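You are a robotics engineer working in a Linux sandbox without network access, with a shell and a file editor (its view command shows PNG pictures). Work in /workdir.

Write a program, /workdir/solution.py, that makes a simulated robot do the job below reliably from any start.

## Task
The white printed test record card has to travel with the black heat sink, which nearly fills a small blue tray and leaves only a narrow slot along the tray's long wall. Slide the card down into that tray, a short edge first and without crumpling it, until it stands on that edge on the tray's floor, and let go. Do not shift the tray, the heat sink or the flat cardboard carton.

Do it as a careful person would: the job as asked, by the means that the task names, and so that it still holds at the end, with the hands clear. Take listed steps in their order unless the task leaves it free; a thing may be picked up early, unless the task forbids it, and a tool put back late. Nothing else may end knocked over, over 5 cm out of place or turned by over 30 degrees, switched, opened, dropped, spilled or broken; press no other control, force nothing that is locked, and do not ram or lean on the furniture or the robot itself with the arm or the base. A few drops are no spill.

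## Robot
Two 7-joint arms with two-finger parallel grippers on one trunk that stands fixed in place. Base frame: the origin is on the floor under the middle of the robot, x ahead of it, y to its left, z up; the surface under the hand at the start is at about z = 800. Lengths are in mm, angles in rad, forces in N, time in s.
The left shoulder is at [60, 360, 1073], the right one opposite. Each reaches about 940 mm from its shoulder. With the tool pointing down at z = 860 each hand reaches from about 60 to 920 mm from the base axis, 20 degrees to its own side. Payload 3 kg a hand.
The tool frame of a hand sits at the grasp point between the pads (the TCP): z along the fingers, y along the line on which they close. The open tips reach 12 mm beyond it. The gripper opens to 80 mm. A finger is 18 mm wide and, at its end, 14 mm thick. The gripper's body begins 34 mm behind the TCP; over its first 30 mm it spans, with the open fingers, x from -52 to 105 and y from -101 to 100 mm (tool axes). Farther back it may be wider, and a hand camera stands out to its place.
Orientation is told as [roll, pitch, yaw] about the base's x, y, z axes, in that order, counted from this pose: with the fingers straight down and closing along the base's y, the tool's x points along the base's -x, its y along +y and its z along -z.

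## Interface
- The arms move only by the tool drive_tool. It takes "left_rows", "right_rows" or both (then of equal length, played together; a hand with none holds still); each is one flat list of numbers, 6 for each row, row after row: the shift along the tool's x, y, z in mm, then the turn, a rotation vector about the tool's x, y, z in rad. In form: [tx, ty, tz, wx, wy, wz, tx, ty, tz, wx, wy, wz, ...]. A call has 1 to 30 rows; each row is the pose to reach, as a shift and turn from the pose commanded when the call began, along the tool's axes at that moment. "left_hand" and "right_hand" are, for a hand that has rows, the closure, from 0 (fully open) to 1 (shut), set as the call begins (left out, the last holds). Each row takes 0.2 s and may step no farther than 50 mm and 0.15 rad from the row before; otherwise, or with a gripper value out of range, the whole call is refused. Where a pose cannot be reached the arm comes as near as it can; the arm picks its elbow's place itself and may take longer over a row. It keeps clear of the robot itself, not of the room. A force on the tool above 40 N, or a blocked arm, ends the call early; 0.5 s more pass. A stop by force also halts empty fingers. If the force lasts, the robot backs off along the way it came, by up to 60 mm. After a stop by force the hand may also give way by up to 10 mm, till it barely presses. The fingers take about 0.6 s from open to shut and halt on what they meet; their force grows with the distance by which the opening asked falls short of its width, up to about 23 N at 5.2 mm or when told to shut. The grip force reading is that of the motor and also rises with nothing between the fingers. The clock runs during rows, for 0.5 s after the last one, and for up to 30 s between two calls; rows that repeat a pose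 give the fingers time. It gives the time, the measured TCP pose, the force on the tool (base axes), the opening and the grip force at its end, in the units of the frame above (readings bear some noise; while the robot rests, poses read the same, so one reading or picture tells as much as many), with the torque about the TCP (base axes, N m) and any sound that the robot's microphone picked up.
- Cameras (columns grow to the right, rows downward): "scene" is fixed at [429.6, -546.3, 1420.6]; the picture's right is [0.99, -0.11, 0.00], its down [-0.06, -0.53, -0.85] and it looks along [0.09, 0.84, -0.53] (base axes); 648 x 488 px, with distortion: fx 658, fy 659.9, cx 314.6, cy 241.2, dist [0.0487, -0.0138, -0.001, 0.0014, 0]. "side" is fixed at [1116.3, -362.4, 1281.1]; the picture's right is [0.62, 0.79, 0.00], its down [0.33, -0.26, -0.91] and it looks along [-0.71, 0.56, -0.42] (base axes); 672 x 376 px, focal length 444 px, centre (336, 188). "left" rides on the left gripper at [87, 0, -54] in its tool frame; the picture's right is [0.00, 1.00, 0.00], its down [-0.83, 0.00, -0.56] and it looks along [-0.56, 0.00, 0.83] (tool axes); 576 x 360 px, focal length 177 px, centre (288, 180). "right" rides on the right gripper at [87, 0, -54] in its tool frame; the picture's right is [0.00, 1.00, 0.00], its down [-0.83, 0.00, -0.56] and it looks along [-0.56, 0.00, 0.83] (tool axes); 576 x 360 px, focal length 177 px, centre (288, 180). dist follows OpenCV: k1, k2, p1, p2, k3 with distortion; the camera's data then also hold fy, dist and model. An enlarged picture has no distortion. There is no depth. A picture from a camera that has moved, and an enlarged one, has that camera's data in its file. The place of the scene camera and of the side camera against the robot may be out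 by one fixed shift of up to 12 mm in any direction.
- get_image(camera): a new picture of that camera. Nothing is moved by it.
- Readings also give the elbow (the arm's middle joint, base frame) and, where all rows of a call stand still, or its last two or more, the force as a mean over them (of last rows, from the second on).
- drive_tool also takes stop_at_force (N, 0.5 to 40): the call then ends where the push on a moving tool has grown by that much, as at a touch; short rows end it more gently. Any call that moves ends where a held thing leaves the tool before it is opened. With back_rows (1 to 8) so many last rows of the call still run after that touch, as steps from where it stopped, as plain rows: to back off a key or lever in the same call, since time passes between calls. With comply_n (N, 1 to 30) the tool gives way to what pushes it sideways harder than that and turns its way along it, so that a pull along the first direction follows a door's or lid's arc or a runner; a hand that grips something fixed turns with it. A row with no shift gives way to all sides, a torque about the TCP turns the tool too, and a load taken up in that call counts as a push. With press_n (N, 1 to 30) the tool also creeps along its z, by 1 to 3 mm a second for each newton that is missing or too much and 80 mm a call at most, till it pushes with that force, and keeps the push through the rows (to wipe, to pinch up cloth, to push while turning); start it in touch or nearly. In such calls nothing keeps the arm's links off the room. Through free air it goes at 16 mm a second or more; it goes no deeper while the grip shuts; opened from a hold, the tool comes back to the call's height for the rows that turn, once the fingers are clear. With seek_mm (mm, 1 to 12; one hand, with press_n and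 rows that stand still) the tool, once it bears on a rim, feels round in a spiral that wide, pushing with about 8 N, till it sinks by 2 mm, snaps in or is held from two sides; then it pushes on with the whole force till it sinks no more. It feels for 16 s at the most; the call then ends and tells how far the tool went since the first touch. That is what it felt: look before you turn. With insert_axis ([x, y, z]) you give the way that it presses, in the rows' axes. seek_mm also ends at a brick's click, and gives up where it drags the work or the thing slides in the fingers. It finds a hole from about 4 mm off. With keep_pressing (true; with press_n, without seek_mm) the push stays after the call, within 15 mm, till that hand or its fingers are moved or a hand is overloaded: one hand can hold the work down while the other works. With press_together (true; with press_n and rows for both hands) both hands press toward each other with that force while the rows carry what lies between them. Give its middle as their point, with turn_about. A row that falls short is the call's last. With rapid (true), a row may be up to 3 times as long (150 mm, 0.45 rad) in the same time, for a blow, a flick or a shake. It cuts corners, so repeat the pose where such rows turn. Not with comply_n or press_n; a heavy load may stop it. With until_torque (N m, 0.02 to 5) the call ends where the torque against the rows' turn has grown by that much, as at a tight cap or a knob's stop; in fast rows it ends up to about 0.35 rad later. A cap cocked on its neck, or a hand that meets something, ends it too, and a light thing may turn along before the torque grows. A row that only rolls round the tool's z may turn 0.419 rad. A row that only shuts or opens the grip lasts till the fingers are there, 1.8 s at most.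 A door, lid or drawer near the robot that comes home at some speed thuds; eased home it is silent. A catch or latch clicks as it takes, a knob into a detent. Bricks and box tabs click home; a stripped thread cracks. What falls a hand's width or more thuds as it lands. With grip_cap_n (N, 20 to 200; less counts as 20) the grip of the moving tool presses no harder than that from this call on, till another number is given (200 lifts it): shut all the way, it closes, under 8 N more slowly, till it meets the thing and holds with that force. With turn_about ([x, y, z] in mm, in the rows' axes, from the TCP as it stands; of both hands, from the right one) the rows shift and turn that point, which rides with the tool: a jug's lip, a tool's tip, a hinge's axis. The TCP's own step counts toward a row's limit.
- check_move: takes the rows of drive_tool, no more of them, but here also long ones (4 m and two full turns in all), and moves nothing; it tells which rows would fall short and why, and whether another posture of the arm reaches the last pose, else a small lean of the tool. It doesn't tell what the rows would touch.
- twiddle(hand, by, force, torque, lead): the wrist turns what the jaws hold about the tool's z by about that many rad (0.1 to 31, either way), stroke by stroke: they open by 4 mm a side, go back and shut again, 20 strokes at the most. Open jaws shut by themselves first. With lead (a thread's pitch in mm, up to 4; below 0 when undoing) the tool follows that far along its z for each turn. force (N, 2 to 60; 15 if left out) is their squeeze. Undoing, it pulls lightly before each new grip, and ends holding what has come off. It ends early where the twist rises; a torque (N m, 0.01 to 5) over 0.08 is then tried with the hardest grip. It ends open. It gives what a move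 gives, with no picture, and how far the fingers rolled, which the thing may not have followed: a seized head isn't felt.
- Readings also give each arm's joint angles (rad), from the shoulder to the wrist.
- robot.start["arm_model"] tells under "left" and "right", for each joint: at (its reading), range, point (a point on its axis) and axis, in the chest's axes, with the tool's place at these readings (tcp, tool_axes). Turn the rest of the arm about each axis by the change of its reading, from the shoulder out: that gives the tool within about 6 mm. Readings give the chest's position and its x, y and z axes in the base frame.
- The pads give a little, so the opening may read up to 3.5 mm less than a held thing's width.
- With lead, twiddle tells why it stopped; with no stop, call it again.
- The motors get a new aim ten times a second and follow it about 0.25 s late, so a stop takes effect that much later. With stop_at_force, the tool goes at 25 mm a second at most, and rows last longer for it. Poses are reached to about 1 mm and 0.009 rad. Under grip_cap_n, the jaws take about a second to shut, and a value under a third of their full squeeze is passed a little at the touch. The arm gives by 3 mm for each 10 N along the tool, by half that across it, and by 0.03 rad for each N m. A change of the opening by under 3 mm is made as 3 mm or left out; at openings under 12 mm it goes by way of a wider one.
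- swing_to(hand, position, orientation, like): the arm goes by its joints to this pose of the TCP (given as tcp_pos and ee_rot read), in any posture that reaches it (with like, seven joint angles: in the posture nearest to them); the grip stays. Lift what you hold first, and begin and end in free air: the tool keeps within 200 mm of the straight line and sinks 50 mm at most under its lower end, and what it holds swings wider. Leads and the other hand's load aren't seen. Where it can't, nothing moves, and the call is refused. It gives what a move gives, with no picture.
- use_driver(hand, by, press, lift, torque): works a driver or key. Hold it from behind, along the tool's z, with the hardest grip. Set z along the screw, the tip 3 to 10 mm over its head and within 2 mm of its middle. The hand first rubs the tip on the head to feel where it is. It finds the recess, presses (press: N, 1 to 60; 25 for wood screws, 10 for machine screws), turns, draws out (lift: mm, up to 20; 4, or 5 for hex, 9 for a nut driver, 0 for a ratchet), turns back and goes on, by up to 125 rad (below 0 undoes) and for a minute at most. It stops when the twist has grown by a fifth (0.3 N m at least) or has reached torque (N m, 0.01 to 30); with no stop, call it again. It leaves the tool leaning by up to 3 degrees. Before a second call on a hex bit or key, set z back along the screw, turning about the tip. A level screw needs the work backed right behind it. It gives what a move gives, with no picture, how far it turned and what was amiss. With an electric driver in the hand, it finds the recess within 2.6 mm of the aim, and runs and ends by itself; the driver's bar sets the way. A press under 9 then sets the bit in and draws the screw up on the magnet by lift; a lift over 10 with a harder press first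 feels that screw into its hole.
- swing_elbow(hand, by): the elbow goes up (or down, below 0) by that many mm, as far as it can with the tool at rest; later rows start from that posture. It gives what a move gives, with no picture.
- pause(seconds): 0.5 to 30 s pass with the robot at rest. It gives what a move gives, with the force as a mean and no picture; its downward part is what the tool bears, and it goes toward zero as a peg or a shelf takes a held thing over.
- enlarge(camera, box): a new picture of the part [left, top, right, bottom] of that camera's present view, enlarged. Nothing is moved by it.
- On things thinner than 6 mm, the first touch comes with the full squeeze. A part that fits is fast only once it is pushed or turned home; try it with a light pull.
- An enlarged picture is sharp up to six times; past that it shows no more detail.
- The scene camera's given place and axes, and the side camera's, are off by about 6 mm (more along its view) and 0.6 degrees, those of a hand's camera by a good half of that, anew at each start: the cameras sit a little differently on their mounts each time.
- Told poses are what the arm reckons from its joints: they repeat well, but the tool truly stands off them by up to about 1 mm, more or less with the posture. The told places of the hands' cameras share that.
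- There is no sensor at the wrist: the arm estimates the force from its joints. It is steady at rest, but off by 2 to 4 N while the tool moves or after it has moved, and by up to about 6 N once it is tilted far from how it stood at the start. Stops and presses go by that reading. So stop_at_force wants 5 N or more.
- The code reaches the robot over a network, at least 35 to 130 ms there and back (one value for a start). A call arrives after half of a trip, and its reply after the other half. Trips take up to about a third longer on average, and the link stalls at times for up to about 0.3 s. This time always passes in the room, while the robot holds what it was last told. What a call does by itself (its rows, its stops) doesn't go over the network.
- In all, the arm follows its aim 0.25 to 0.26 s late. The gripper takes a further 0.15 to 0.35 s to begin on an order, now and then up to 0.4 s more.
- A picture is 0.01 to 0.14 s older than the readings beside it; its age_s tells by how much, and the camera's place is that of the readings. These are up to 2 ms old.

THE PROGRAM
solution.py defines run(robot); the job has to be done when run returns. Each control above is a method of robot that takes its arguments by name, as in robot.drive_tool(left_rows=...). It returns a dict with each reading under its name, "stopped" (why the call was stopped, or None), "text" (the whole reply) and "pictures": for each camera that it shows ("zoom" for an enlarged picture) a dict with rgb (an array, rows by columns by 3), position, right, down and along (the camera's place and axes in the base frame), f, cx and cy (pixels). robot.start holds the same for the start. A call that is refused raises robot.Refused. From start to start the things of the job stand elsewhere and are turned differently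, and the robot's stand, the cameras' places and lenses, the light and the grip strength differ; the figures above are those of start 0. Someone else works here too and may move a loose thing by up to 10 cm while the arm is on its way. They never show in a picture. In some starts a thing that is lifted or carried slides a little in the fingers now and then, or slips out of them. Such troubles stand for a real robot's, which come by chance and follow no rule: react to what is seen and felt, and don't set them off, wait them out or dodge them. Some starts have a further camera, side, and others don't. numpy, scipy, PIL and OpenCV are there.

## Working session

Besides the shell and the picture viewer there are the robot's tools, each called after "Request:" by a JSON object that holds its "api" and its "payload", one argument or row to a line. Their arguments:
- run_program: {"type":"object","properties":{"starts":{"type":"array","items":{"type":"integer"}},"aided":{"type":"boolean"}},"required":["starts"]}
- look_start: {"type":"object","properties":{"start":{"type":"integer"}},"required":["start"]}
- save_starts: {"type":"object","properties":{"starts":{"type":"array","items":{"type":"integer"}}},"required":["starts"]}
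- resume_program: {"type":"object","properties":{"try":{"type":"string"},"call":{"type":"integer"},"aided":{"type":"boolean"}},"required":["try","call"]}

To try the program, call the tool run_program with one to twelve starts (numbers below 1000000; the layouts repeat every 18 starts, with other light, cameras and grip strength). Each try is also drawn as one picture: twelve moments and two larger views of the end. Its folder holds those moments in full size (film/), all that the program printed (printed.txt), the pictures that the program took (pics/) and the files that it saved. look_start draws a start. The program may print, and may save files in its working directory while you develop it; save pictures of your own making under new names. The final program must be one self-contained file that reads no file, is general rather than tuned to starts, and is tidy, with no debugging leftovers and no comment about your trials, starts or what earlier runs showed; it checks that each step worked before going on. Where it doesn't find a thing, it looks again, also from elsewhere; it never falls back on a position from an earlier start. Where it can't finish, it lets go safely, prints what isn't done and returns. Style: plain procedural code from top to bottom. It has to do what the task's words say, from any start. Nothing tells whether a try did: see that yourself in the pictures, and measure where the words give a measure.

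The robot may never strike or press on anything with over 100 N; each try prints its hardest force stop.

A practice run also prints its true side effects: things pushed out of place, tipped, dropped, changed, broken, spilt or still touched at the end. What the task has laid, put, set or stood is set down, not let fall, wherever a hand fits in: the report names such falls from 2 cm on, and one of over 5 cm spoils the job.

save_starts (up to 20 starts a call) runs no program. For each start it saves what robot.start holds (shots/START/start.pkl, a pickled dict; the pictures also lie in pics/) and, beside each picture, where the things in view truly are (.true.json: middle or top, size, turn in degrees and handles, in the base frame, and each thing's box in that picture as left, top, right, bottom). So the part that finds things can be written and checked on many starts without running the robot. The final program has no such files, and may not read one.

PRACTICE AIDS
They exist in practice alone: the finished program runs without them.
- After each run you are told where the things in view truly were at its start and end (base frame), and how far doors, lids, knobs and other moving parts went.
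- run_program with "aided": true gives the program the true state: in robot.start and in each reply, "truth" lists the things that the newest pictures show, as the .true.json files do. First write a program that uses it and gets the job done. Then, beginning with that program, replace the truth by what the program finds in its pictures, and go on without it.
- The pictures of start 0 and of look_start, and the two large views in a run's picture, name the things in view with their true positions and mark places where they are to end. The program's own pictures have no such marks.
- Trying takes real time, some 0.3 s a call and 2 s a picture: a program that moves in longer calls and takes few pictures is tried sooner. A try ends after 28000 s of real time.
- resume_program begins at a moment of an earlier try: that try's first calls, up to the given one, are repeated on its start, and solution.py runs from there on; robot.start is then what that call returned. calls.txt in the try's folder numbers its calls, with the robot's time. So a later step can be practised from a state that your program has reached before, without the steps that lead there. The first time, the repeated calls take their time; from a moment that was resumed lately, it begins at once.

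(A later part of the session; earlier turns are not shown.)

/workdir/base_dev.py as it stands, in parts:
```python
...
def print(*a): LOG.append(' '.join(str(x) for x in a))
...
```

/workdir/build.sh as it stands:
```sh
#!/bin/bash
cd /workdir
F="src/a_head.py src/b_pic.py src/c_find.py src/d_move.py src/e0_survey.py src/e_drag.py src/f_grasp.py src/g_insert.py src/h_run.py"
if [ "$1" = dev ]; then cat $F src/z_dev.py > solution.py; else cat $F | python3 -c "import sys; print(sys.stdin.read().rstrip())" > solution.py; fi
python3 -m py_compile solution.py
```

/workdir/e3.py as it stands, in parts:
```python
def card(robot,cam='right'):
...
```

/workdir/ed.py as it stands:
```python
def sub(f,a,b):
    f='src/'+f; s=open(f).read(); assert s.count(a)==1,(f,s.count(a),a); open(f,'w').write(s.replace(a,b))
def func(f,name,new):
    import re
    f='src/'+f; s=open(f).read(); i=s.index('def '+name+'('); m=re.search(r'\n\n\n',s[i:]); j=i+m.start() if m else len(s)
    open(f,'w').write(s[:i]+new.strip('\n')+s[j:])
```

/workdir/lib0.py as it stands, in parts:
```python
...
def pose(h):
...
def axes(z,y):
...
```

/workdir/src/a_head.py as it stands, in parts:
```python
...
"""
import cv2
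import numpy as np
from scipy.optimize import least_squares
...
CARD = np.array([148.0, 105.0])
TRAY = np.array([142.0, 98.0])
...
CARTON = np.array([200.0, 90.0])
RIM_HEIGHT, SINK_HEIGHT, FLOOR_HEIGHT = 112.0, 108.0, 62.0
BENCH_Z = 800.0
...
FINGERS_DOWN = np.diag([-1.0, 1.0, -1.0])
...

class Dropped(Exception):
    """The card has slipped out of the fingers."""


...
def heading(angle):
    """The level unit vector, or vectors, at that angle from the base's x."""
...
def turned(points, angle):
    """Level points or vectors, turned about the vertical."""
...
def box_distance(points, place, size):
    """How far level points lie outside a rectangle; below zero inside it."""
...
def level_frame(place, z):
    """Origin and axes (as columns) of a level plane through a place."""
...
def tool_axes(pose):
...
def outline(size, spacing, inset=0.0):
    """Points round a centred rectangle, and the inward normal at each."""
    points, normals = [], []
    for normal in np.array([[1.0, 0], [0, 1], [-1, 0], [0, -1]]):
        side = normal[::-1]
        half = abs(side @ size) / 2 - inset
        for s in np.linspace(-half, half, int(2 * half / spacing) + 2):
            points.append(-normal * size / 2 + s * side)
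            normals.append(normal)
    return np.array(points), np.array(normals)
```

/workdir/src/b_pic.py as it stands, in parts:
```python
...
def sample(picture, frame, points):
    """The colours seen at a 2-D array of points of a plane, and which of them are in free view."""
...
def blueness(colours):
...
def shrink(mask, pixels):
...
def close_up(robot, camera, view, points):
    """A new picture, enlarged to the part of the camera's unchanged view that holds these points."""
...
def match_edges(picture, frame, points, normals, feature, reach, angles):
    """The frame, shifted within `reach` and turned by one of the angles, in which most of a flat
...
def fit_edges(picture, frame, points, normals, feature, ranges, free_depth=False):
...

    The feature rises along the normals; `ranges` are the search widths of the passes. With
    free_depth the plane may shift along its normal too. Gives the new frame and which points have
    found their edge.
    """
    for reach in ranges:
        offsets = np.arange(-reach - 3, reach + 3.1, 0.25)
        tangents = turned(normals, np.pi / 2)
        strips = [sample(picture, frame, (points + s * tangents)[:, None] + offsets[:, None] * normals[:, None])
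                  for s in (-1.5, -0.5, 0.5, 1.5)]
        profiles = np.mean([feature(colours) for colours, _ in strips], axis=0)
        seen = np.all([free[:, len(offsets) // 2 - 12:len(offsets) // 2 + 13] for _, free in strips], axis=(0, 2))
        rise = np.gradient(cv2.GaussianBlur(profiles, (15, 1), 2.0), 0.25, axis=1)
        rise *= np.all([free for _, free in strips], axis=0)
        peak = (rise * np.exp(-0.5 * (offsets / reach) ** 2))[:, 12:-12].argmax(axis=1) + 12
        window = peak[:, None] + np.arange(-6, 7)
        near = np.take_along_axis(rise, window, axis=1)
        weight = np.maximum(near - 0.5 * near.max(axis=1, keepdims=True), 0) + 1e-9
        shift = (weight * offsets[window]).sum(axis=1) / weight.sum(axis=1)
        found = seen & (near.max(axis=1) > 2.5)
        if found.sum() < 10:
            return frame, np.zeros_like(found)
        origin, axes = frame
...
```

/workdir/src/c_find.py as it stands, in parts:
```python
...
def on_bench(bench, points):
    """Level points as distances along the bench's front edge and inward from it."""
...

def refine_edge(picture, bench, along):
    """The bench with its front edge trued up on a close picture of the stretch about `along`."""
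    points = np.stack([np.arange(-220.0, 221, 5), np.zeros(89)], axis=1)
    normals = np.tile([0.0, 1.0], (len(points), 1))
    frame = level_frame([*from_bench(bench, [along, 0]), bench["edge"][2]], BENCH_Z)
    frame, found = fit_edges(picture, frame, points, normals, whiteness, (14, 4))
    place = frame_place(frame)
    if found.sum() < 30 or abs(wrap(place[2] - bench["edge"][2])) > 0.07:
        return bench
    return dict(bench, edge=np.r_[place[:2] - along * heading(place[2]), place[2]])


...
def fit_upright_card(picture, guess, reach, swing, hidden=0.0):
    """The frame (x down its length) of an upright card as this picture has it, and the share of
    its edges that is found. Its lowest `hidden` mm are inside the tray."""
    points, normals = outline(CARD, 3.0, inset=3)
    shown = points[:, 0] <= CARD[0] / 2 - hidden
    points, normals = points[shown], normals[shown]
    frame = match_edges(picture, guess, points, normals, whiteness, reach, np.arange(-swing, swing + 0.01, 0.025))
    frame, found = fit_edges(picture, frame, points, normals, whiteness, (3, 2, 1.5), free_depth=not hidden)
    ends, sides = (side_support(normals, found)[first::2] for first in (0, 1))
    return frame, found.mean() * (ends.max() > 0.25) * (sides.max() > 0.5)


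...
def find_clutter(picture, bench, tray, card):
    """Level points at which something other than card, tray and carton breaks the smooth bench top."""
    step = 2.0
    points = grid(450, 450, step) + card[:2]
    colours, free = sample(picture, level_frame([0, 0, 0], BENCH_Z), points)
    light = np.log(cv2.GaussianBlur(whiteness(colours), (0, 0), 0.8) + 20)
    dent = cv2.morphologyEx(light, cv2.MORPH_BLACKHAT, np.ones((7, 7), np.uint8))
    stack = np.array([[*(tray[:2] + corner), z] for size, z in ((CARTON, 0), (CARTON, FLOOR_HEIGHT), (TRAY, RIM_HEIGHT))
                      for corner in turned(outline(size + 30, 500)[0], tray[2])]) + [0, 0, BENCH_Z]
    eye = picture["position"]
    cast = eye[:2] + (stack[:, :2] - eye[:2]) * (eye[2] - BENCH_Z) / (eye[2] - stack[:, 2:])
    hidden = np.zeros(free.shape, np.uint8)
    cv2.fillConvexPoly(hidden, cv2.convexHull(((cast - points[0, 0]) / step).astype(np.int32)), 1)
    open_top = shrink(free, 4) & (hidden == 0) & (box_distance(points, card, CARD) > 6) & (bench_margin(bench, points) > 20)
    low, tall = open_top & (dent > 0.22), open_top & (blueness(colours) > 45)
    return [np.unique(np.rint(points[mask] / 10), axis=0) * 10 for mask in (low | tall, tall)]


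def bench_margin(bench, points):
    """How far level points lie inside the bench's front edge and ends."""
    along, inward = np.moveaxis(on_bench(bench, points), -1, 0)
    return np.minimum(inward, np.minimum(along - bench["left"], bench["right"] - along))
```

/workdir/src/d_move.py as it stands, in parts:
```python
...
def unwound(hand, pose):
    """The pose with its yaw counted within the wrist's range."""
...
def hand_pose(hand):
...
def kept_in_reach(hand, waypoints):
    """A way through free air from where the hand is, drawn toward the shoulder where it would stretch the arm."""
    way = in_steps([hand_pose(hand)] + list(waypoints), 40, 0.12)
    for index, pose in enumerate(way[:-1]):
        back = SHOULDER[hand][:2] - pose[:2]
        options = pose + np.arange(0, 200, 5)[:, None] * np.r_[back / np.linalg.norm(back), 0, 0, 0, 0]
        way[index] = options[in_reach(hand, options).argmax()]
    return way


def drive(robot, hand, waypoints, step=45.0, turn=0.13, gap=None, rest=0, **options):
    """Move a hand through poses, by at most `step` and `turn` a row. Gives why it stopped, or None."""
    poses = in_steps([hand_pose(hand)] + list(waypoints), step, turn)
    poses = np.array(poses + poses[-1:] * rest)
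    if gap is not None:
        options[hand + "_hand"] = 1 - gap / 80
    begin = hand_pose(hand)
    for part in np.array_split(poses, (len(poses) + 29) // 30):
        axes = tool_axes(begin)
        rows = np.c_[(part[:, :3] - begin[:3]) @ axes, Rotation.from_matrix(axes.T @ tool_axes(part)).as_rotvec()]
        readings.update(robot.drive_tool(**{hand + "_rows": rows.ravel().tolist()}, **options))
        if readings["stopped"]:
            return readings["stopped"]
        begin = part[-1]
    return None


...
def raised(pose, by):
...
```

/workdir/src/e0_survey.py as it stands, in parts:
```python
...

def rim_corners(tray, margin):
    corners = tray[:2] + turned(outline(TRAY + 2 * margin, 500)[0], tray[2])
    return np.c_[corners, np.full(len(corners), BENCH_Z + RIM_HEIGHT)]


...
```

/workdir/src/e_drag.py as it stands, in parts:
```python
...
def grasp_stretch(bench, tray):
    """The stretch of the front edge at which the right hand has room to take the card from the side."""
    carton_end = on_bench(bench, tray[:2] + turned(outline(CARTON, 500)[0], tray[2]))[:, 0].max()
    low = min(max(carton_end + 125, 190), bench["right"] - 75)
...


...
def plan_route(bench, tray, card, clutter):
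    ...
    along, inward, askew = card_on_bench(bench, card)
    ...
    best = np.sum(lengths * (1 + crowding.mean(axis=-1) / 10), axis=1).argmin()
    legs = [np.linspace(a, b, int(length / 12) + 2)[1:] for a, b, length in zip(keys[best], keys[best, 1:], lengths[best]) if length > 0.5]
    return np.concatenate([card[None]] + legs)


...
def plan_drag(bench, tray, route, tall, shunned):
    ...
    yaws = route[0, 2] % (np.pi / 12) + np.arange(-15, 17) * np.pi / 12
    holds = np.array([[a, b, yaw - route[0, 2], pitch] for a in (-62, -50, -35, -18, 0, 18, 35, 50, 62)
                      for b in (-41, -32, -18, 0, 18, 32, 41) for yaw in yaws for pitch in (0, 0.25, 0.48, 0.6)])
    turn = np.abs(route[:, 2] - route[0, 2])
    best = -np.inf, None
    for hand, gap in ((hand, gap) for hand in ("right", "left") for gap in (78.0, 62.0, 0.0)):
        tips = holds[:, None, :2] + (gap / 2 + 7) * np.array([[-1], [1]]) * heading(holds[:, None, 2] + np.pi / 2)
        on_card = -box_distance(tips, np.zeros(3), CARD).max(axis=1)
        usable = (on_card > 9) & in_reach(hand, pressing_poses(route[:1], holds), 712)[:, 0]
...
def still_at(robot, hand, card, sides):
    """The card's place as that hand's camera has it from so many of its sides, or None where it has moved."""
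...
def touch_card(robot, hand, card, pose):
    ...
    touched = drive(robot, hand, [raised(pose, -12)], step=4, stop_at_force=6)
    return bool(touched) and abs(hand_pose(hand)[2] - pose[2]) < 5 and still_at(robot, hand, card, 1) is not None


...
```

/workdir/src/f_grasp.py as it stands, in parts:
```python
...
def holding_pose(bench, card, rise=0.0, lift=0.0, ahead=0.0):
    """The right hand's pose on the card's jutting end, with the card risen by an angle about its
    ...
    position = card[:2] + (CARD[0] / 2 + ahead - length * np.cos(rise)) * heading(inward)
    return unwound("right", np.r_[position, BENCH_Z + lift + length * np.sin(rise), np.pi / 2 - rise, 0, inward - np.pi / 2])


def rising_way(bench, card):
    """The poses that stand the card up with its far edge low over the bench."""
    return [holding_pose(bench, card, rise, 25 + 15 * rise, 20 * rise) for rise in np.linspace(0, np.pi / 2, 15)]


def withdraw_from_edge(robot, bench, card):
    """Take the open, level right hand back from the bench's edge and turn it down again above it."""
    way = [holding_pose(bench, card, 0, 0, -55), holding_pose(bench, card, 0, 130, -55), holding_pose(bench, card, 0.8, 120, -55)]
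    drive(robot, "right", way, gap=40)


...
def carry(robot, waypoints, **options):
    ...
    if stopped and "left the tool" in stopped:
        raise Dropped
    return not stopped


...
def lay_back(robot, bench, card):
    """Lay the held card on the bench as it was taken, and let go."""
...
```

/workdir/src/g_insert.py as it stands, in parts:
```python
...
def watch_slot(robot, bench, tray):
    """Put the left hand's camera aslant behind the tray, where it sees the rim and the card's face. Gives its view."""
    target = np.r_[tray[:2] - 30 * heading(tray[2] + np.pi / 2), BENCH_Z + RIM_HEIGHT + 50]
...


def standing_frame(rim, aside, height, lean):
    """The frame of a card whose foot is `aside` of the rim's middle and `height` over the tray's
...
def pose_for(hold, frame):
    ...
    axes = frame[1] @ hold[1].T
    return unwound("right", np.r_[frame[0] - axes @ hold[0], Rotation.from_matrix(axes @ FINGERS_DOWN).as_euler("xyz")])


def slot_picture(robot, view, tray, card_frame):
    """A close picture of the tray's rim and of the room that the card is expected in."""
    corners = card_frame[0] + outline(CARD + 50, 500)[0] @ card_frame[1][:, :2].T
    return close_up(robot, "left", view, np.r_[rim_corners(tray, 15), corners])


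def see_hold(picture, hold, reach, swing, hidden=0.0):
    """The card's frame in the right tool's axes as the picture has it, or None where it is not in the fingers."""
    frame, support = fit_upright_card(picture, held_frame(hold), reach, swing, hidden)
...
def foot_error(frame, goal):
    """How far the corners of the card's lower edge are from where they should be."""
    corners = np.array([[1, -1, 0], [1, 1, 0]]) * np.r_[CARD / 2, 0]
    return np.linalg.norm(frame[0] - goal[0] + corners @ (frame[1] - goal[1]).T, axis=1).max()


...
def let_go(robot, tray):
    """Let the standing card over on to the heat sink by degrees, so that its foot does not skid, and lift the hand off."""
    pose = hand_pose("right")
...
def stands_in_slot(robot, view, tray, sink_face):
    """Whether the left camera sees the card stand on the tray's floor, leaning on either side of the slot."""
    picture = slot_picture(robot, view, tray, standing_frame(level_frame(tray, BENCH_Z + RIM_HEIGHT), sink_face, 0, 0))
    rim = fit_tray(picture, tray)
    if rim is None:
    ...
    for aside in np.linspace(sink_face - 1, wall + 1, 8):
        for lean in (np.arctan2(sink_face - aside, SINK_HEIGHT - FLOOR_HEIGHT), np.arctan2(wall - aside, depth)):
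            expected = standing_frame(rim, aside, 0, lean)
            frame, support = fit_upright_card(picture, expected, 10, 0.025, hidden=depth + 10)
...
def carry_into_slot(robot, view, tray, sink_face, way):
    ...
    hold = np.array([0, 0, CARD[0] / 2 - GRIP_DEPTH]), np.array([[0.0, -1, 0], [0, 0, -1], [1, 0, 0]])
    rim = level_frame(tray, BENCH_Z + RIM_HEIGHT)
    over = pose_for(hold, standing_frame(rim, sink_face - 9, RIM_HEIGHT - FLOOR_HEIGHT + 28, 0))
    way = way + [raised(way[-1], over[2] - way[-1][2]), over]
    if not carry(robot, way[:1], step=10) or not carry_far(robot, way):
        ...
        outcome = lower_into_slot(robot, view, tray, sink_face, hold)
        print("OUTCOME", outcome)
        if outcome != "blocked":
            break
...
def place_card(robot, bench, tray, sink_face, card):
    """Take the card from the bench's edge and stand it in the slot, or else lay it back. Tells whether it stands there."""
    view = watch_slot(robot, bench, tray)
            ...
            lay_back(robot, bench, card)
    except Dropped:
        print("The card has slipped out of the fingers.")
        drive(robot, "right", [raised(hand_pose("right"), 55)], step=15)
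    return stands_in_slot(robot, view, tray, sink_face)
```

```bash
cd /workdir && cp -r src src_bak_$(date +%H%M) && python3 - <<'E'
from ed import *
sub('b_pic.py','''        strips = [sample(picture, frame, (points + s * tangents)[:, None] + offsets[:, None] * normals[:, None])
                  for s in (-1.5, -0.5, 0.5, 1.5)]
        profiles = np.mean([feature(colours) for colours, _ in strips], axis=0)
        seen = np.all([free[:, len(offsets) // 2 - 12:len(offsets) // 2 + 13] for _, free in strips], axis=(0, 2))
        rise = np.gradient(cv2.GaussianBlur(profiles, (15, 1), 2.0), 0.25, axis=1)
        rise *= np.all([free for _, free in strips], axis=0)
''','''        across = points[:, None] + offsets[:, None] * normals[:, None]
        strips = [sample(picture, frame, across + s * tangents[:, None]) for s in (-1.5, -0.5, 0.5, 1.5)]
        profiles = np.mean([feature(colours) for colours, _ in strips], axis=0)
        free = np.all([in_view for _, in_view in strips], axis=0)
        seen = free[:, len(offsets) // 2 - 12:len(offsets) // 2 + 13].all(axis=1)
        rise = np.gradient(cv2.GaussianBlur(profiles, (15, 1), 2.0), 0.25, axis=1) * free
''')
sub('c_find.py','''    frame = match_edges(picture, guess, points, normals, whiteness, reach, np.arange(-swing, swing + 0.01, 0.025))
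''','''    angles = np.arange(-swing, swing + 0.01, 0.025)
    frame = match_edges(picture, guess, points, normals, whiteness, reach, angles)
''')
sub('c_find.py','''    stack = np.array([[*(tray[:2] + corner), z] for size, z in ((CARTON, 0), (CARTON, FLOOR_HEIGHT), (TRAY, RIM_HEIGHT))
                      for corner in turned(outline(size + 30, 500)[0], tray[2])]) + [0, 0, BENCH_Z]
''','''    stack = np.concatenate([corners(tray, size + 30, BENCH_Z + height)
                            for size, height in ((CARTON, 0), (CARTON, FLOOR_HEIGHT), (TRAY, RIM_HEIGHT))])
''')
sub('c_find.py','''    open_top = shrink(free, 4) & (hidden == 0) & (box_distance(points, card, CARD) > 6) & (bench_margin(bench, points) > 20)
''','''    open_top = shrink(free, 4) & (hidden == 0) & (bench_margin(bench, points) > 20)
    open_top &= box_distance(points, card, CARD) > 6
''')
sub('c_find.py','''    """Level points at which something other than card, tray and carton breaks the smooth bench top."""''',
'''    """Level points at which something other than card, tray and carton breaks the smooth bench top:
    all of them, and those of tall things."""''')
sub('c_find.py','''    low, tall = open_top & (dent > 0.22), open_top & (blueness(colours) > 45)
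''','''    low, tall = open_top & (dent > 0.22), open_top & (blueness(colours) > 45)
''')
# bench_margin beside the other bench helpers
s=open('src/c_find.py').read()
i=s.index('def bench_margin('); bm=s[i:]; s=s[:i]
s=s.replace('def refine_edge(',bm.rstrip('\n')+'\n\n\ndef refine_edge(')
open('src/c_find.py','w').write(s)
sub('a_head.py','''    return np.array(points), np.array(normals)
''','''    return np.array(points), np.array(normals)


def corners(place, size, z):
    """The corners of a level rectangle at that height."""
    points = place[:2] + turned(size / 2 * [[1, 1], [1, -1], [-1, -1], [-1, 1]], place[2])
    return np.c_[points, np.full(4, z)]
''')
func('e0_survey.py','rim_corners','''
def rim_corners(tray, margin):
    return corners(tray, TRAY + 2 * margin, BENCH_Z + RIM_HEIGHT)
''')
sub('e_drag.py','''    carton_end = on_bench(bench, tray[:2] + turned(outline(CARTON, 500)[0], tray[2]))[:, 0].max()''',
'''    carton_end = on_bench(bench, corners(tray, CARTON, BENCH_Z)[:, :2])[:, 0].max()''')
sub('e_drag.py','''    legs = [np.linspace(a, b, int(length / 12) + 2)[1:] for a, b, length in zip(keys[best], keys[best, 1:], lengths[best]) if length > 0.5]
''','''    legs = [np.linspace(a, b, int(length / 12) + 2)[1:]
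            for a, b, length in zip(keys[best], keys[best, 1:], lengths[best]) if length > 0.5]
''')
sub('e_drag.py','''    holds = np.array([[a, b, yaw - route[0, 2], pitch] for a in (-62, -50, -35, -18, 0, 18, 35, 50, 62)
                      for b in (-41, -32, -18, 0, 18, 32, 41) for yaw in yaws for pitch in (0, 0.25, 0.48, 0.6)])
''','''    holds = np.array(list(product((-62, -50, -35, -18, 0, 18, 35, 50, 62), (-41, -32, -18, 0, 18, 32, 41),
                                  yaws - route[0, 2], (0, 0.25, 0.48, 0.6))))
''')
sub('e_drag.py','''    for hand, gap in ((hand, gap) for hand in ("right", "left") for gap in (78.0, 62.0, 0.0)):
        tips = holds[:, None, :2] + (gap / 2 + 7) * np.array([[-1], [1]]) * heading(holds[:, None, 2] + np.pi / 2)
''','''    for hand, gap in product(("right", "left"), (78.0, 62.0, 0.0)):
        spread = (gap / 2 + 7) * heading(holds[:, 2] + np.pi / 2)
        tips = np.stack([holds[:, :2] - spread, holds[:, :2] + spread], axis=1)
''')
sub('a_head.py','''import cv2
''','''from itertools import product

import cv2
''')
sub('e_drag.py','''    return bool(touched) and abs(hand_pose(hand)[2] - pose[2]) < 5 and still_at(robot, hand, card, 1) is not None
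''','''    if not touched or abs(hand_pose(hand)[2] - pose[2]) > 5:
        return False
    return still_at(robot, hand, card, 1) is not None
''')
sub('d_move.py','''    """A way through free air from where the hand is, drawn toward the shoulder where it would stretch the arm."""''',
'''    """A way through free air from the hand's pose, drawn toward the shoulder where it is out of reach."""''')
sub('d_move.py','''        rows = np.c_[(part[:, :3] - begin[:3]) @ axes, Rotation.from_matrix(axes.T @ tool_axes(part)).as_rotvec()]
''','''        turns = Rotation.from_matrix(axes.T @ tool_axes(part)).as_rotvec()
        rows = np.c_[(part[:, :3] - begin[:3]) @ axes, turns]
''')
sub('f_grasp.py','''    return unwound("right", np.r_[position, BENCH_Z + lift + length * np.sin(rise), np.pi / 2 - rise, 0, inward - np.pi / 2])
''','''    z = BENCH_Z + lift + length * np.sin(rise)
    return unwound("right", np.r_[position, z, np.pi / 2 - rise, 0, inward - np.pi / 2])
''')
sub('f_grasp.py','''    return [holding_pose(bench, card, rise, 25 + 15 * rise, 20 * rise) for rise in np.linspace(0, np.pi / 2, 15)]
''','''    rises = np.linspace(0, np.pi / 2, 15)
    return [holding_pose(bench, card, rise, 25 + 15 * rise, 20 * rise) for rise in rises]
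''')
sub('f_grasp.py','''    way = [holding_pose(bench, card, 0, 0, -55), holding_pose(bench, card, 0, 130, -55), holding_pose(bench, card, 0.8, 120, -55)]
''','''    way = [holding_pose(bench, card, rise, lift, -55) for rise, lift in ((0, 0), (0, 130), (0.8, 120))]
''')
sub('g_insert.py','''    """Put the left hand's camera aslant behind the tray, where it sees the rim and the card's face. Gives its view."""''',
'''    """Put the left camera aslant behind the tray, where it sees rim and card. Gives its view."""''')
sub('g_insert.py','''    return unwound("right", np.r_[frame[0] - axes @ hold[0], Rotation.from_matrix(axes @ FINGERS_DOWN).as_euler("xyz")])
''','''    angles = Rotation.from_matrix(axes @ FINGERS_DOWN).as_euler("xyz")
    return unwound("right", np.r_[frame[0] - axes @ hold[0], angles])
''')
sub('g_insert.py','''    corners = card_frame[0] + outline(CARD + 50, 500)[0] @ card_frame[1][:, :2].T
    return close_up(robot, "left", view, np.r_[rim_corners(tray, 15), corners])
''','''    room = card_frame[0] + corners(np.zeros(3), CARD + 50, 0) @ card_frame[1].T
    return close_up(robot, "left", view, np.r_[rim_corners(tray, 15), room])
''')
sub('g_insert.py','''    """The card's frame in the right tool's axes as the picture has it, or None where it is not in the fingers."""''',
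'''    """The card's frame in the right tool's axes as the picture has it, or None where it is not held."""''')
sub('g_insert.py','''    corners = np.array([[1, -1, 0], [1, 1, 0]]) * np.r_[CARD / 2, 0]
    return np.linalg.norm(frame[0] - goal[0] + corners @ (frame[1] - goal[1]).T, axis=1).max()
''','''    foot = corners(np.zeros(3), CARD, 0)[:2]
    return np.linalg.norm(frame[0] - goal[0] + foot @ (frame[1] - goal[1]).T, axis=1).max()
''')
sub('g_insert.py','''    """Let the standing card over on to the heat sink by degrees, so that its foot does not skid, and lift the hand off."""''',
'''    """Ease the standing card over on to the heat sink, so that its foot does not skid, and lift off."""''')
sub('g_insert.py','''    picture = slot_picture(robot, view, tray, standing_frame(level_frame(tray, BENCH_Z + RIM_HEIGHT), sink_face, 0, 0))
''','''    rim = level_frame(tray, BENCH_Z + RIM_HEIGHT)
    picture = slot_picture(robot, view, tray, standing_frame(rim, sink_face, 0, 0))
''')
sub('g_insert.py','''        for lean in (np.arctan2(sink_face - aside, SINK_HEIGHT - FLOOR_HEIGHT), np.arctan2(wall - aside, depth)):
''','''        for lean in np.arctan2([sink_face - aside, wall - aside], [SINK_HEIGHT - FLOOR_HEIGHT, depth]):
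''')
sub('g_insert.py','''        print("OUTCOME", outcome)
''','')
sub('g_insert.py','''    """Take the card from the bench's edge and stand it in the slot, or else lay it back. Tells whether it stands there."""''',
'''    """Take the card and stand it in the slot, or else lay it back. Tells whether it stands there."""''')
sub('g_insert.py','''        drive(robot, "right", [raised(hand_pose("right"), 55)], step=15)
    return stands''','''        drive(robot, "right", [raised(hand_pose("right"), 55)], step=15)
    except robot.Refused:
        lay_back(robot, bench, card)
    return stands''')
E
./build.sh; awk 'length>110 {print FILENAME": "FNR": "length": "$0}' src/[a-h]*.py; wc solution.py
```

```text
src/d_move.py: 40: 111:     """The poses after the first, with enough between them that none is over `step` or `turn` from the last."""
src/e0_survey.py: 15: 111:     pictures = {camera: with_free_view(picture, camera) for camera, picture in robot.start["pictures"].items()}
src/e_drag.py: 31: 111:             keys.append([[along, inward, askew], [*corner, askew], [*spot, askew], [*spot, 0], [goal, out, 0]])
src/e_drag.py: 173: 111:     """Drag the card till a short edge juts over the front edge. Gives the trued bench and the card's place."""
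src/e_drag.py: 178: 112:         bench = refine_edge(picture, bench, np.clip(card_on_bench(bench, card)[0], *grasp_stretch(bench, tray)))
src/g_insert.py: 71: 111:         if not carry(robot, [raised(pose, max(hand_pose("right")[2] - pose[2], 0)), pose], step=10, turn=0.06):
src/g_insert.py: 76: 112:         free = carry(robot, [pose_for(hold, standing_frame(rim, aside, height, lean))], step=5, stop_at_force=6)
 1066  6557 50354 solution.py
```

```bash
cd /workdir && python3 - <<'E'
from ed import *
sub('a_head.py','class Dropped(Exception):','class Dropped(Unfinished):')
sub('f_grasp.py','        raise Dropped\n','        raise Dropped("the card has slipped out of the fingers")\n')
sub('g_insert.py','''    except Dropped:
        print("The card has slipped out of the fingers.")
''','''    except Dropped as trouble:
        print("Looking again:", trouble)
''')
E
./build.sh && python3 - <<'E'
import importlib.util, builtins, ast
s=open('/workdir/solution.py').read()
g={}; exec(s,g)
t=ast.parse(s)
import symtable
def walk(tb):
    for sym in tb.get_symbols():
        if sym.is_global() and sym.is_referenced() and sym.get_name() not in g and not hasattr(builtins,sym.get_name()): print('undefined',sym.get_name(),tb.get_name())
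    for c in tb.get_children(): walk(c)
walk(symtable.symtable(s,'s','exec'))
# locals that shadow module functions
fn={n.name for n in t.body if isinstance(n,ast.FunctionDef)}
for f in t.body:
    if isinstance(f,ast.FunctionDef):
        st={x.id for x in ast.walk(f) if isinstance(x,ast.Name) and isinstance(x.ctx,ast.Store)}|{a.arg for a in f.args.args}
        if st&fn: print('shadow',f.name,st&fn)
E
```

```text
(no output)
```

Request:
{"api": "run_program", "payload": {
  "starts": [216,217,218,219,220,221,222,223,224,225,226,227]
}}

```text
start 216: the program ran to its end; ended at 95 s after 55 calls; force stops 0; side effects: none; picture: runs/015_start216/film.png
truly, at the start (base frame, mm): test record card middle [682.0, 21.0, 800.0], turned 64.0 degrees; small box top [483.0, 200.0, 862.0], turned -45.0 degrees; heat sink middle [488.0, 205.0, 885.0], turned -45.0 degrees; small blue tray middle [483.0, 200.0, 885.0], turned -45.0 degrees; flat carton middle [481.0, 198.0, 829.0], turned -45.0 degrees
truly, at the end (base frame, mm): test record card middle [468.0, 186.0, 936.0], turned -135.0 degrees; small box top [483.0, 200.0, 862.0], turned -45.0 degrees; heat sink middle [488.0, 205.0, 885.0], turned -45.0 degrees; small blue tray middle [483.0, 200.0, 885.0], turned -45.0 degrees; flat carton middle [481.0, 198.0, 829.0], turned -45.0 degrees
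The card stands in the slot.

start 217: the program ran to its end; ended at 91 s after 57 calls; force stops 0; side effects: none; picture: runs/015_start217/film.png
truly, at the start (base frame, mm): test record card middle [815.0, -213.0, 800.0], turned 174.0 degrees; small box top [648.0, 153.0, 862.0], turned -45.0 degrees; heat sink middle [653.0, 158.0, 885.0], turned -45.0 degrees; small blue tray middle [648.0, 153.0, 885.0], turned -45.0 degrees; flat carton middle [646.0, 151.0, 829.0], turned -45.0 degrees
truly, at the end (base frame, mm): test record card middle [633.0, 139.0, 936.0], turned 45.0 degrees; small box top [648.0, 153.0, 862.0], turned -45.0 degrees; heat sink middle [653.0, 158.0, 885.0], turned -45.0 degrees; small blue tray middle [648.0, 153.0, 885.0], turned -45.0 degrees
The card stands in the slot.

start 218: the program ran to its end; ended at 102 s after 56 calls; force stops 0; side effects: none; picture: runs/015_start218/film.png
truly, at the start (base frame, mm): test record card middle [749.0, -105.0, 800.0], turned 140.0 degrees; small box top [629.0, 124.0, 862.0], turned -45.0 degrees; heat sink middle [634.0, 130.0, 885.0], turned -45.0 degrees; small blue tray middle [629.0, 124.0, 885.0], turned -45.0 degrees; flat carton middle [627.0, 122.0, 829.0], turned -45.0 degrees
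truly, at the end (base frame, mm): test record card middle [614.0, 110.0, 936.0], turned 45.0 degrees; small box top [629.0, 124.0, 862.0], turned -45.0 degrees
The card stands in the slot.

start 219: the program ran to its end; ended at 124 s after 72 calls; force stops 0; side effects: none; picture: runs/015_start219/film.png
truly, at the start (base frame, mm): test record card middle [811.0, -122.0, 800.0], turned -127.0 degrees; small box top [469.0, 144.0, 862.0], turned -45.0 degrees; heat sink middle [474.0, 149.0, 885.0], turned -45.0 degrees; small blue tray middle [469.0, 144.0, 885.0], turned -45.0 degrees; flat carton middle [467.0, 141.0, 829.0], turned -45.0 degrees
truly, at the end (base frame, mm): test record card middle [455.0, 128.0, 936.0], turned 45.0 degrees; small box top [469.0, 144.0, 862.0], turned -45.0 degrees; heat sink middle [474.0, 149.0, 885.0], turned -45.0 degrees; small blue tray middle [469.0, 144.0, 885.0], turned -45.0 degrees; flat carton middle [467.0, 141.0, 829.0], turned -45.0 degrees; blue screw tray middle [651.0, 580.0, 831.0], turned -45.0 degrees
The card stands in the slot.

start 220: the program ran to its end; ended at 108 s after 65 calls; force stops 0; side effects: none; picture: runs/015_start220/film.png
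truly, at the start (base frame, mm): test record card middle [861.0, -142.0, 800.0], turned 172.0 degrees; small box top [639.0, 144.0, 862.0], turned -45.0 degrees; heat sink middle [644.0, 149.0, 885.0], turned -45.0 degrees; small blue tray middle [639.0, 144.0, 885.0], turned -45.0 degrees; flat carton middle [637.0, 142.0, 829.0], turned -45.0 degrees
truly, at the end (base frame, mm): test record card middle [625.0, 129.0, 936.0], turned 45.0 degrees; small box top [639.0, 144.0, 862.0], turned -45.0 degrees; heat sink middle [644.0, 149.0, 885.0], turned -45.0 degrees; small blue tray middle [639.0, 144.0, 885.0], turned -45.0 degrees
The card stands in the slot.

start 221: the program ran to its end; ended at 92 s after 55 calls; force stops 0; side effects: none; picture: runs/015_start221/film.png
truly, at the start (base frame, mm): test record card middle [742.0, -84.0, 800.0], turned -94.0 degrees; small box top [521.0, 162.0, 862.0], turned -45.0 degrees; heat sink middle [526.0, 167.0, 885.0], turned -45.0 degrees; small blue tray middle [521.0, 162.0, 885.0], turned -45.0 degrees; flat carton middle [519.0, 160.0, 829.0], turned -45.0 degrees
truly, at the end (base frame, mm): test record card middle [507.0, 147.0, 936.0], turned 45.0 degrees; small box top [521.0, 162.0, 862.0], turned -45.0 degrees; heat sink middle [526.0, 167.0, 885.0], turned -45.0 degrees; small blue tray middle [521.0, 162.0, 885.0], turned -45.0 degrees; flat carton middle [519.0, 160.0, 829.0], turned -45.0 degrees
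The card stands in the slot.

start 222: the program ran to its end; ended at 87 s after 55 calls; force stops 0; side effects: none; picture: runs/015_start222/film.png
truly, at the start (base frame, mm): test record card middle [803.0, -186.0, 800.0], turned 49.0 degrees; small box top [640.0, 75.0, 862.0], turned -45.0 degrees; heat sink middle [645.0, 80.0, 885.0], turned -45.0 degrees; small blue tray middle [640.0, 75.0, 885.0], turned -45.0 degrees; flat carton middle [638.0, 72.0, 829.0], turned -45.0 degrees; parts bin middle [813.0, 396.0, 863.0], turned -45.0 degrees
truly, at the end (base frame, mm): test record card middle [625.0, 61.0, 936.0], turned -135.0 degrees; small box top [640.0, 75.0, 862.0], turned -45.0 degrees; blue screw tray middle [686.0, 545.0, 831.0], turned -45.0 degrees
The card stands in the slot.

start 223: the program ran to its end; ended at 121 s after 66 calls; force stops 0; side effects: none; picture: runs/015_start223/film.png
truly, at the start (base frame, mm): test record card middle [817.0, 12.0, 800.0], turned -167.0 degrees; small box top [578.0, 105.0, 862.0], turned -45.0 degrees; heat sink middle [583.0, 110.0, 885.0], turned -45.0 degrees; small blue tray middle [578.0, 105.0, 885.0], turned -45.0 degrees; flat carton middle [576.0, 103.0, 829.0], turned -45.0 degrees
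truly, at the end (base frame, mm): test record card middle [564.0, 90.0, 936.0], turned 45.0 degrees; small box top [578.0, 105.0, 862.0], turned -45.0 degrees; heat sink middle [583.0, 110.0, 885.0], turned -45.0 degrees; small blue tray middle [578.0, 105.0, 885.0], turned -45.0 degrees
The card stands in the slot.

start 224: the program ran to its end; ended at 94 s after 55 calls; force stops 0; side effects: none; picture: runs/015_start224/film.png
truly, at the start (base frame, mm): test record card middle [845.0, -175.0, 800.0], turned 57.0 degrees; small box top [546.0, 51.0, 862.0], turned -45.0 degrees; heat sink middle [551.0, 56.0, 885.0], turned -45.0 degrees; small blue tray middle [546.0, 51.0, 885.0], turned -45.0 degrees; flat carton middle [544.0, 49.0, 829.0], turned -45.0 degrees; parts bin middle [813.0, 467.0, 863.0], turned -45.0 degrees
truly, at the end (base frame, mm): test record card middle [532.0, 36.0, 936.0], turned -135.0 degrees; small box top [546.0, 51.0, 862.0], turned -45.0 degrees; small blue tray middle [546.0, 51.0, 885.0], turned -45.0 degrees; heat sink middle [551.0, 56.0, 885.0], turned -45.0 degrees
The card stands in the slot.

start 225: the program ran to its end; ended at 123 s after 72 calls; force stops 0; side effects: none; picture: runs/015_start225/film.png
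truly, at the start (base frame, mm): test record card middle [849.0, -175.0, 800.0], turned 172.0 degrees; small box top [568.0, 115.0, 862.0], turned -45.0 degrees; heat sink middle [573.0, 120.0, 885.0], turned -45.0 degrees; small blue tray middle [568.0, 115.0, 885.0], turned -45.0 degrees; flat carton middle [566.0, 113.0, 829.0], turned -45.0 degrees; parts bin middle [813.0, 467.0, 863.0], turned -45.0 degrees
truly, at the end (base frame, mm): test record card middle [553.0, 101.0, 936.0], turned 45.0 degrees; small box top [568.0, 115.0, 862.0], turned -45.0 degrees; heat sink middle [573.0, 120.0, 885.0], turned -45.0 degrees; small blue tray middle [568.0, 115.0, 885.0], turned -45.0 degrees
The card stands in the slot.

start 226: the program ran to its end; ended at 144 s after 74 calls; force stops 0; side effects: none; picture: runs/015_start226/film.png
truly, at the start (base frame, mm): test record card middle [791.0, 94.0, 800.0], turned 129.0 degrees; small box top [525.0, 229.0, 862.0], turned -45.0 degrees; heat sink middle [530.0, 234.0, 885.0], turned -45.0 degrees; small blue tray middle [525.0, 229.0, 885.0], turned -45.0 degrees; flat carton middle [522.0, 227.0, 829.0], turned -45.0 degrees
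truly, at the end (base frame, mm): test record card middle [511.0, 214.0, 936.0], turned -134.0 degrees; small box top [525.0, 229.0, 862.0], turned -45.0 degrees; heat sink middle [530.0, 234.0, 885.0], turned -45.0 degrees; small blue tray middle [525.0, 229.0, 885.0], turned -45.0 degrees; flat carton middle [522.0, 227.0, 829.0], turned -45.0 degrees
The card stands in the slot.

start 227: the program ran to its end; ended at 105 s after 61 calls; force stops 0; side effects: none; picture: runs/015_start227/film.png
truly, at the start (base frame, mm): test record card middle [805.0, -185.0, 800.0], turned 137.0 degrees; small box top [526.0, 157.0, 862.0], turned -45.0 degrees; heat sink middle [531.0, 162.0, 885.0], turned -45.0 degrees; small blue tray middle [526.0, 157.0, 885.0], turned -45.0 degrees; flat carton middle [524.0, 155.0, 829.0], turned -45.0 degrees
truly, at the end (base frame, mm): test record card middle [511.0, 143.0, 936.0], turned 45.0 degrees; small box top [526.0, 157.0, 862.0], turned -45.0 degrees; heat sink middle [531.0, 162.0, 885.0], turned -45.0 degrees; small blue tray middle [526.0, 157.0, 885.0], turned -45.0 degrees; flat carton middle [524.0, 155.0, 829.0], turned -45.0 degrees
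The card stands in the slot.
```

View /workdir/runs/015_start226/film.png

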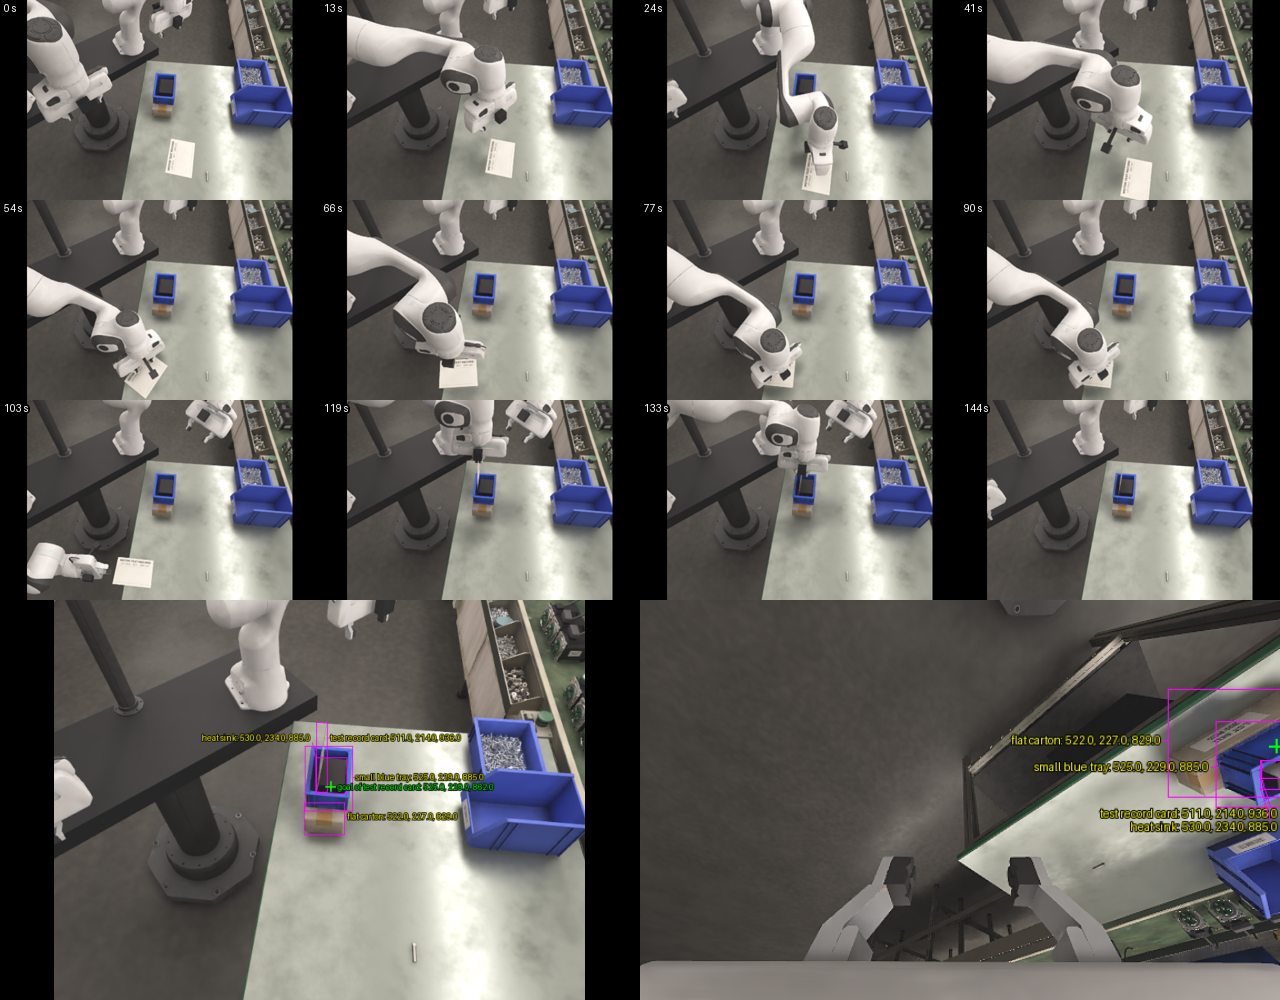

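```bash
cd /workdir && cp solution.py good_v1.py; cat runs/015_start226/calls.txt | wc -l; ls runs/015_start226/pics
```

```text
74
000_left.json
000_left.png
000_right.json
000_right.png
000_scene.json
000_scene.png
000_side.json
000_side.png
003_left.json
003_left.png
004_zoom.json
004_zoom.png
008_right.json
008_right.png
013_left.json
013_left.png
018_right.json
018_right.png
022_right.json
022_right.png
026_right.json
026_right.png
035_right.json
035_right.png
037_right.json
037_right.png
041_right.json
041_right.png
047_right.json
047_right.png
050_right.json
050_right.png
053_right.json
053_right.png
059_right.json
059_right.png
062_left.json
062_left.png
063_zoom.json
063_zoom.png
065_right.json
065_right.png
075_zoom.json
075_zoom.png
077_zoom.json
077_zoom.png
079_zoom.json
079_zoom.png
082_zoom.json
082_zoom.png
084_zoom.json
084_zoom.png
092_zoom.json
092_zoom.png
```

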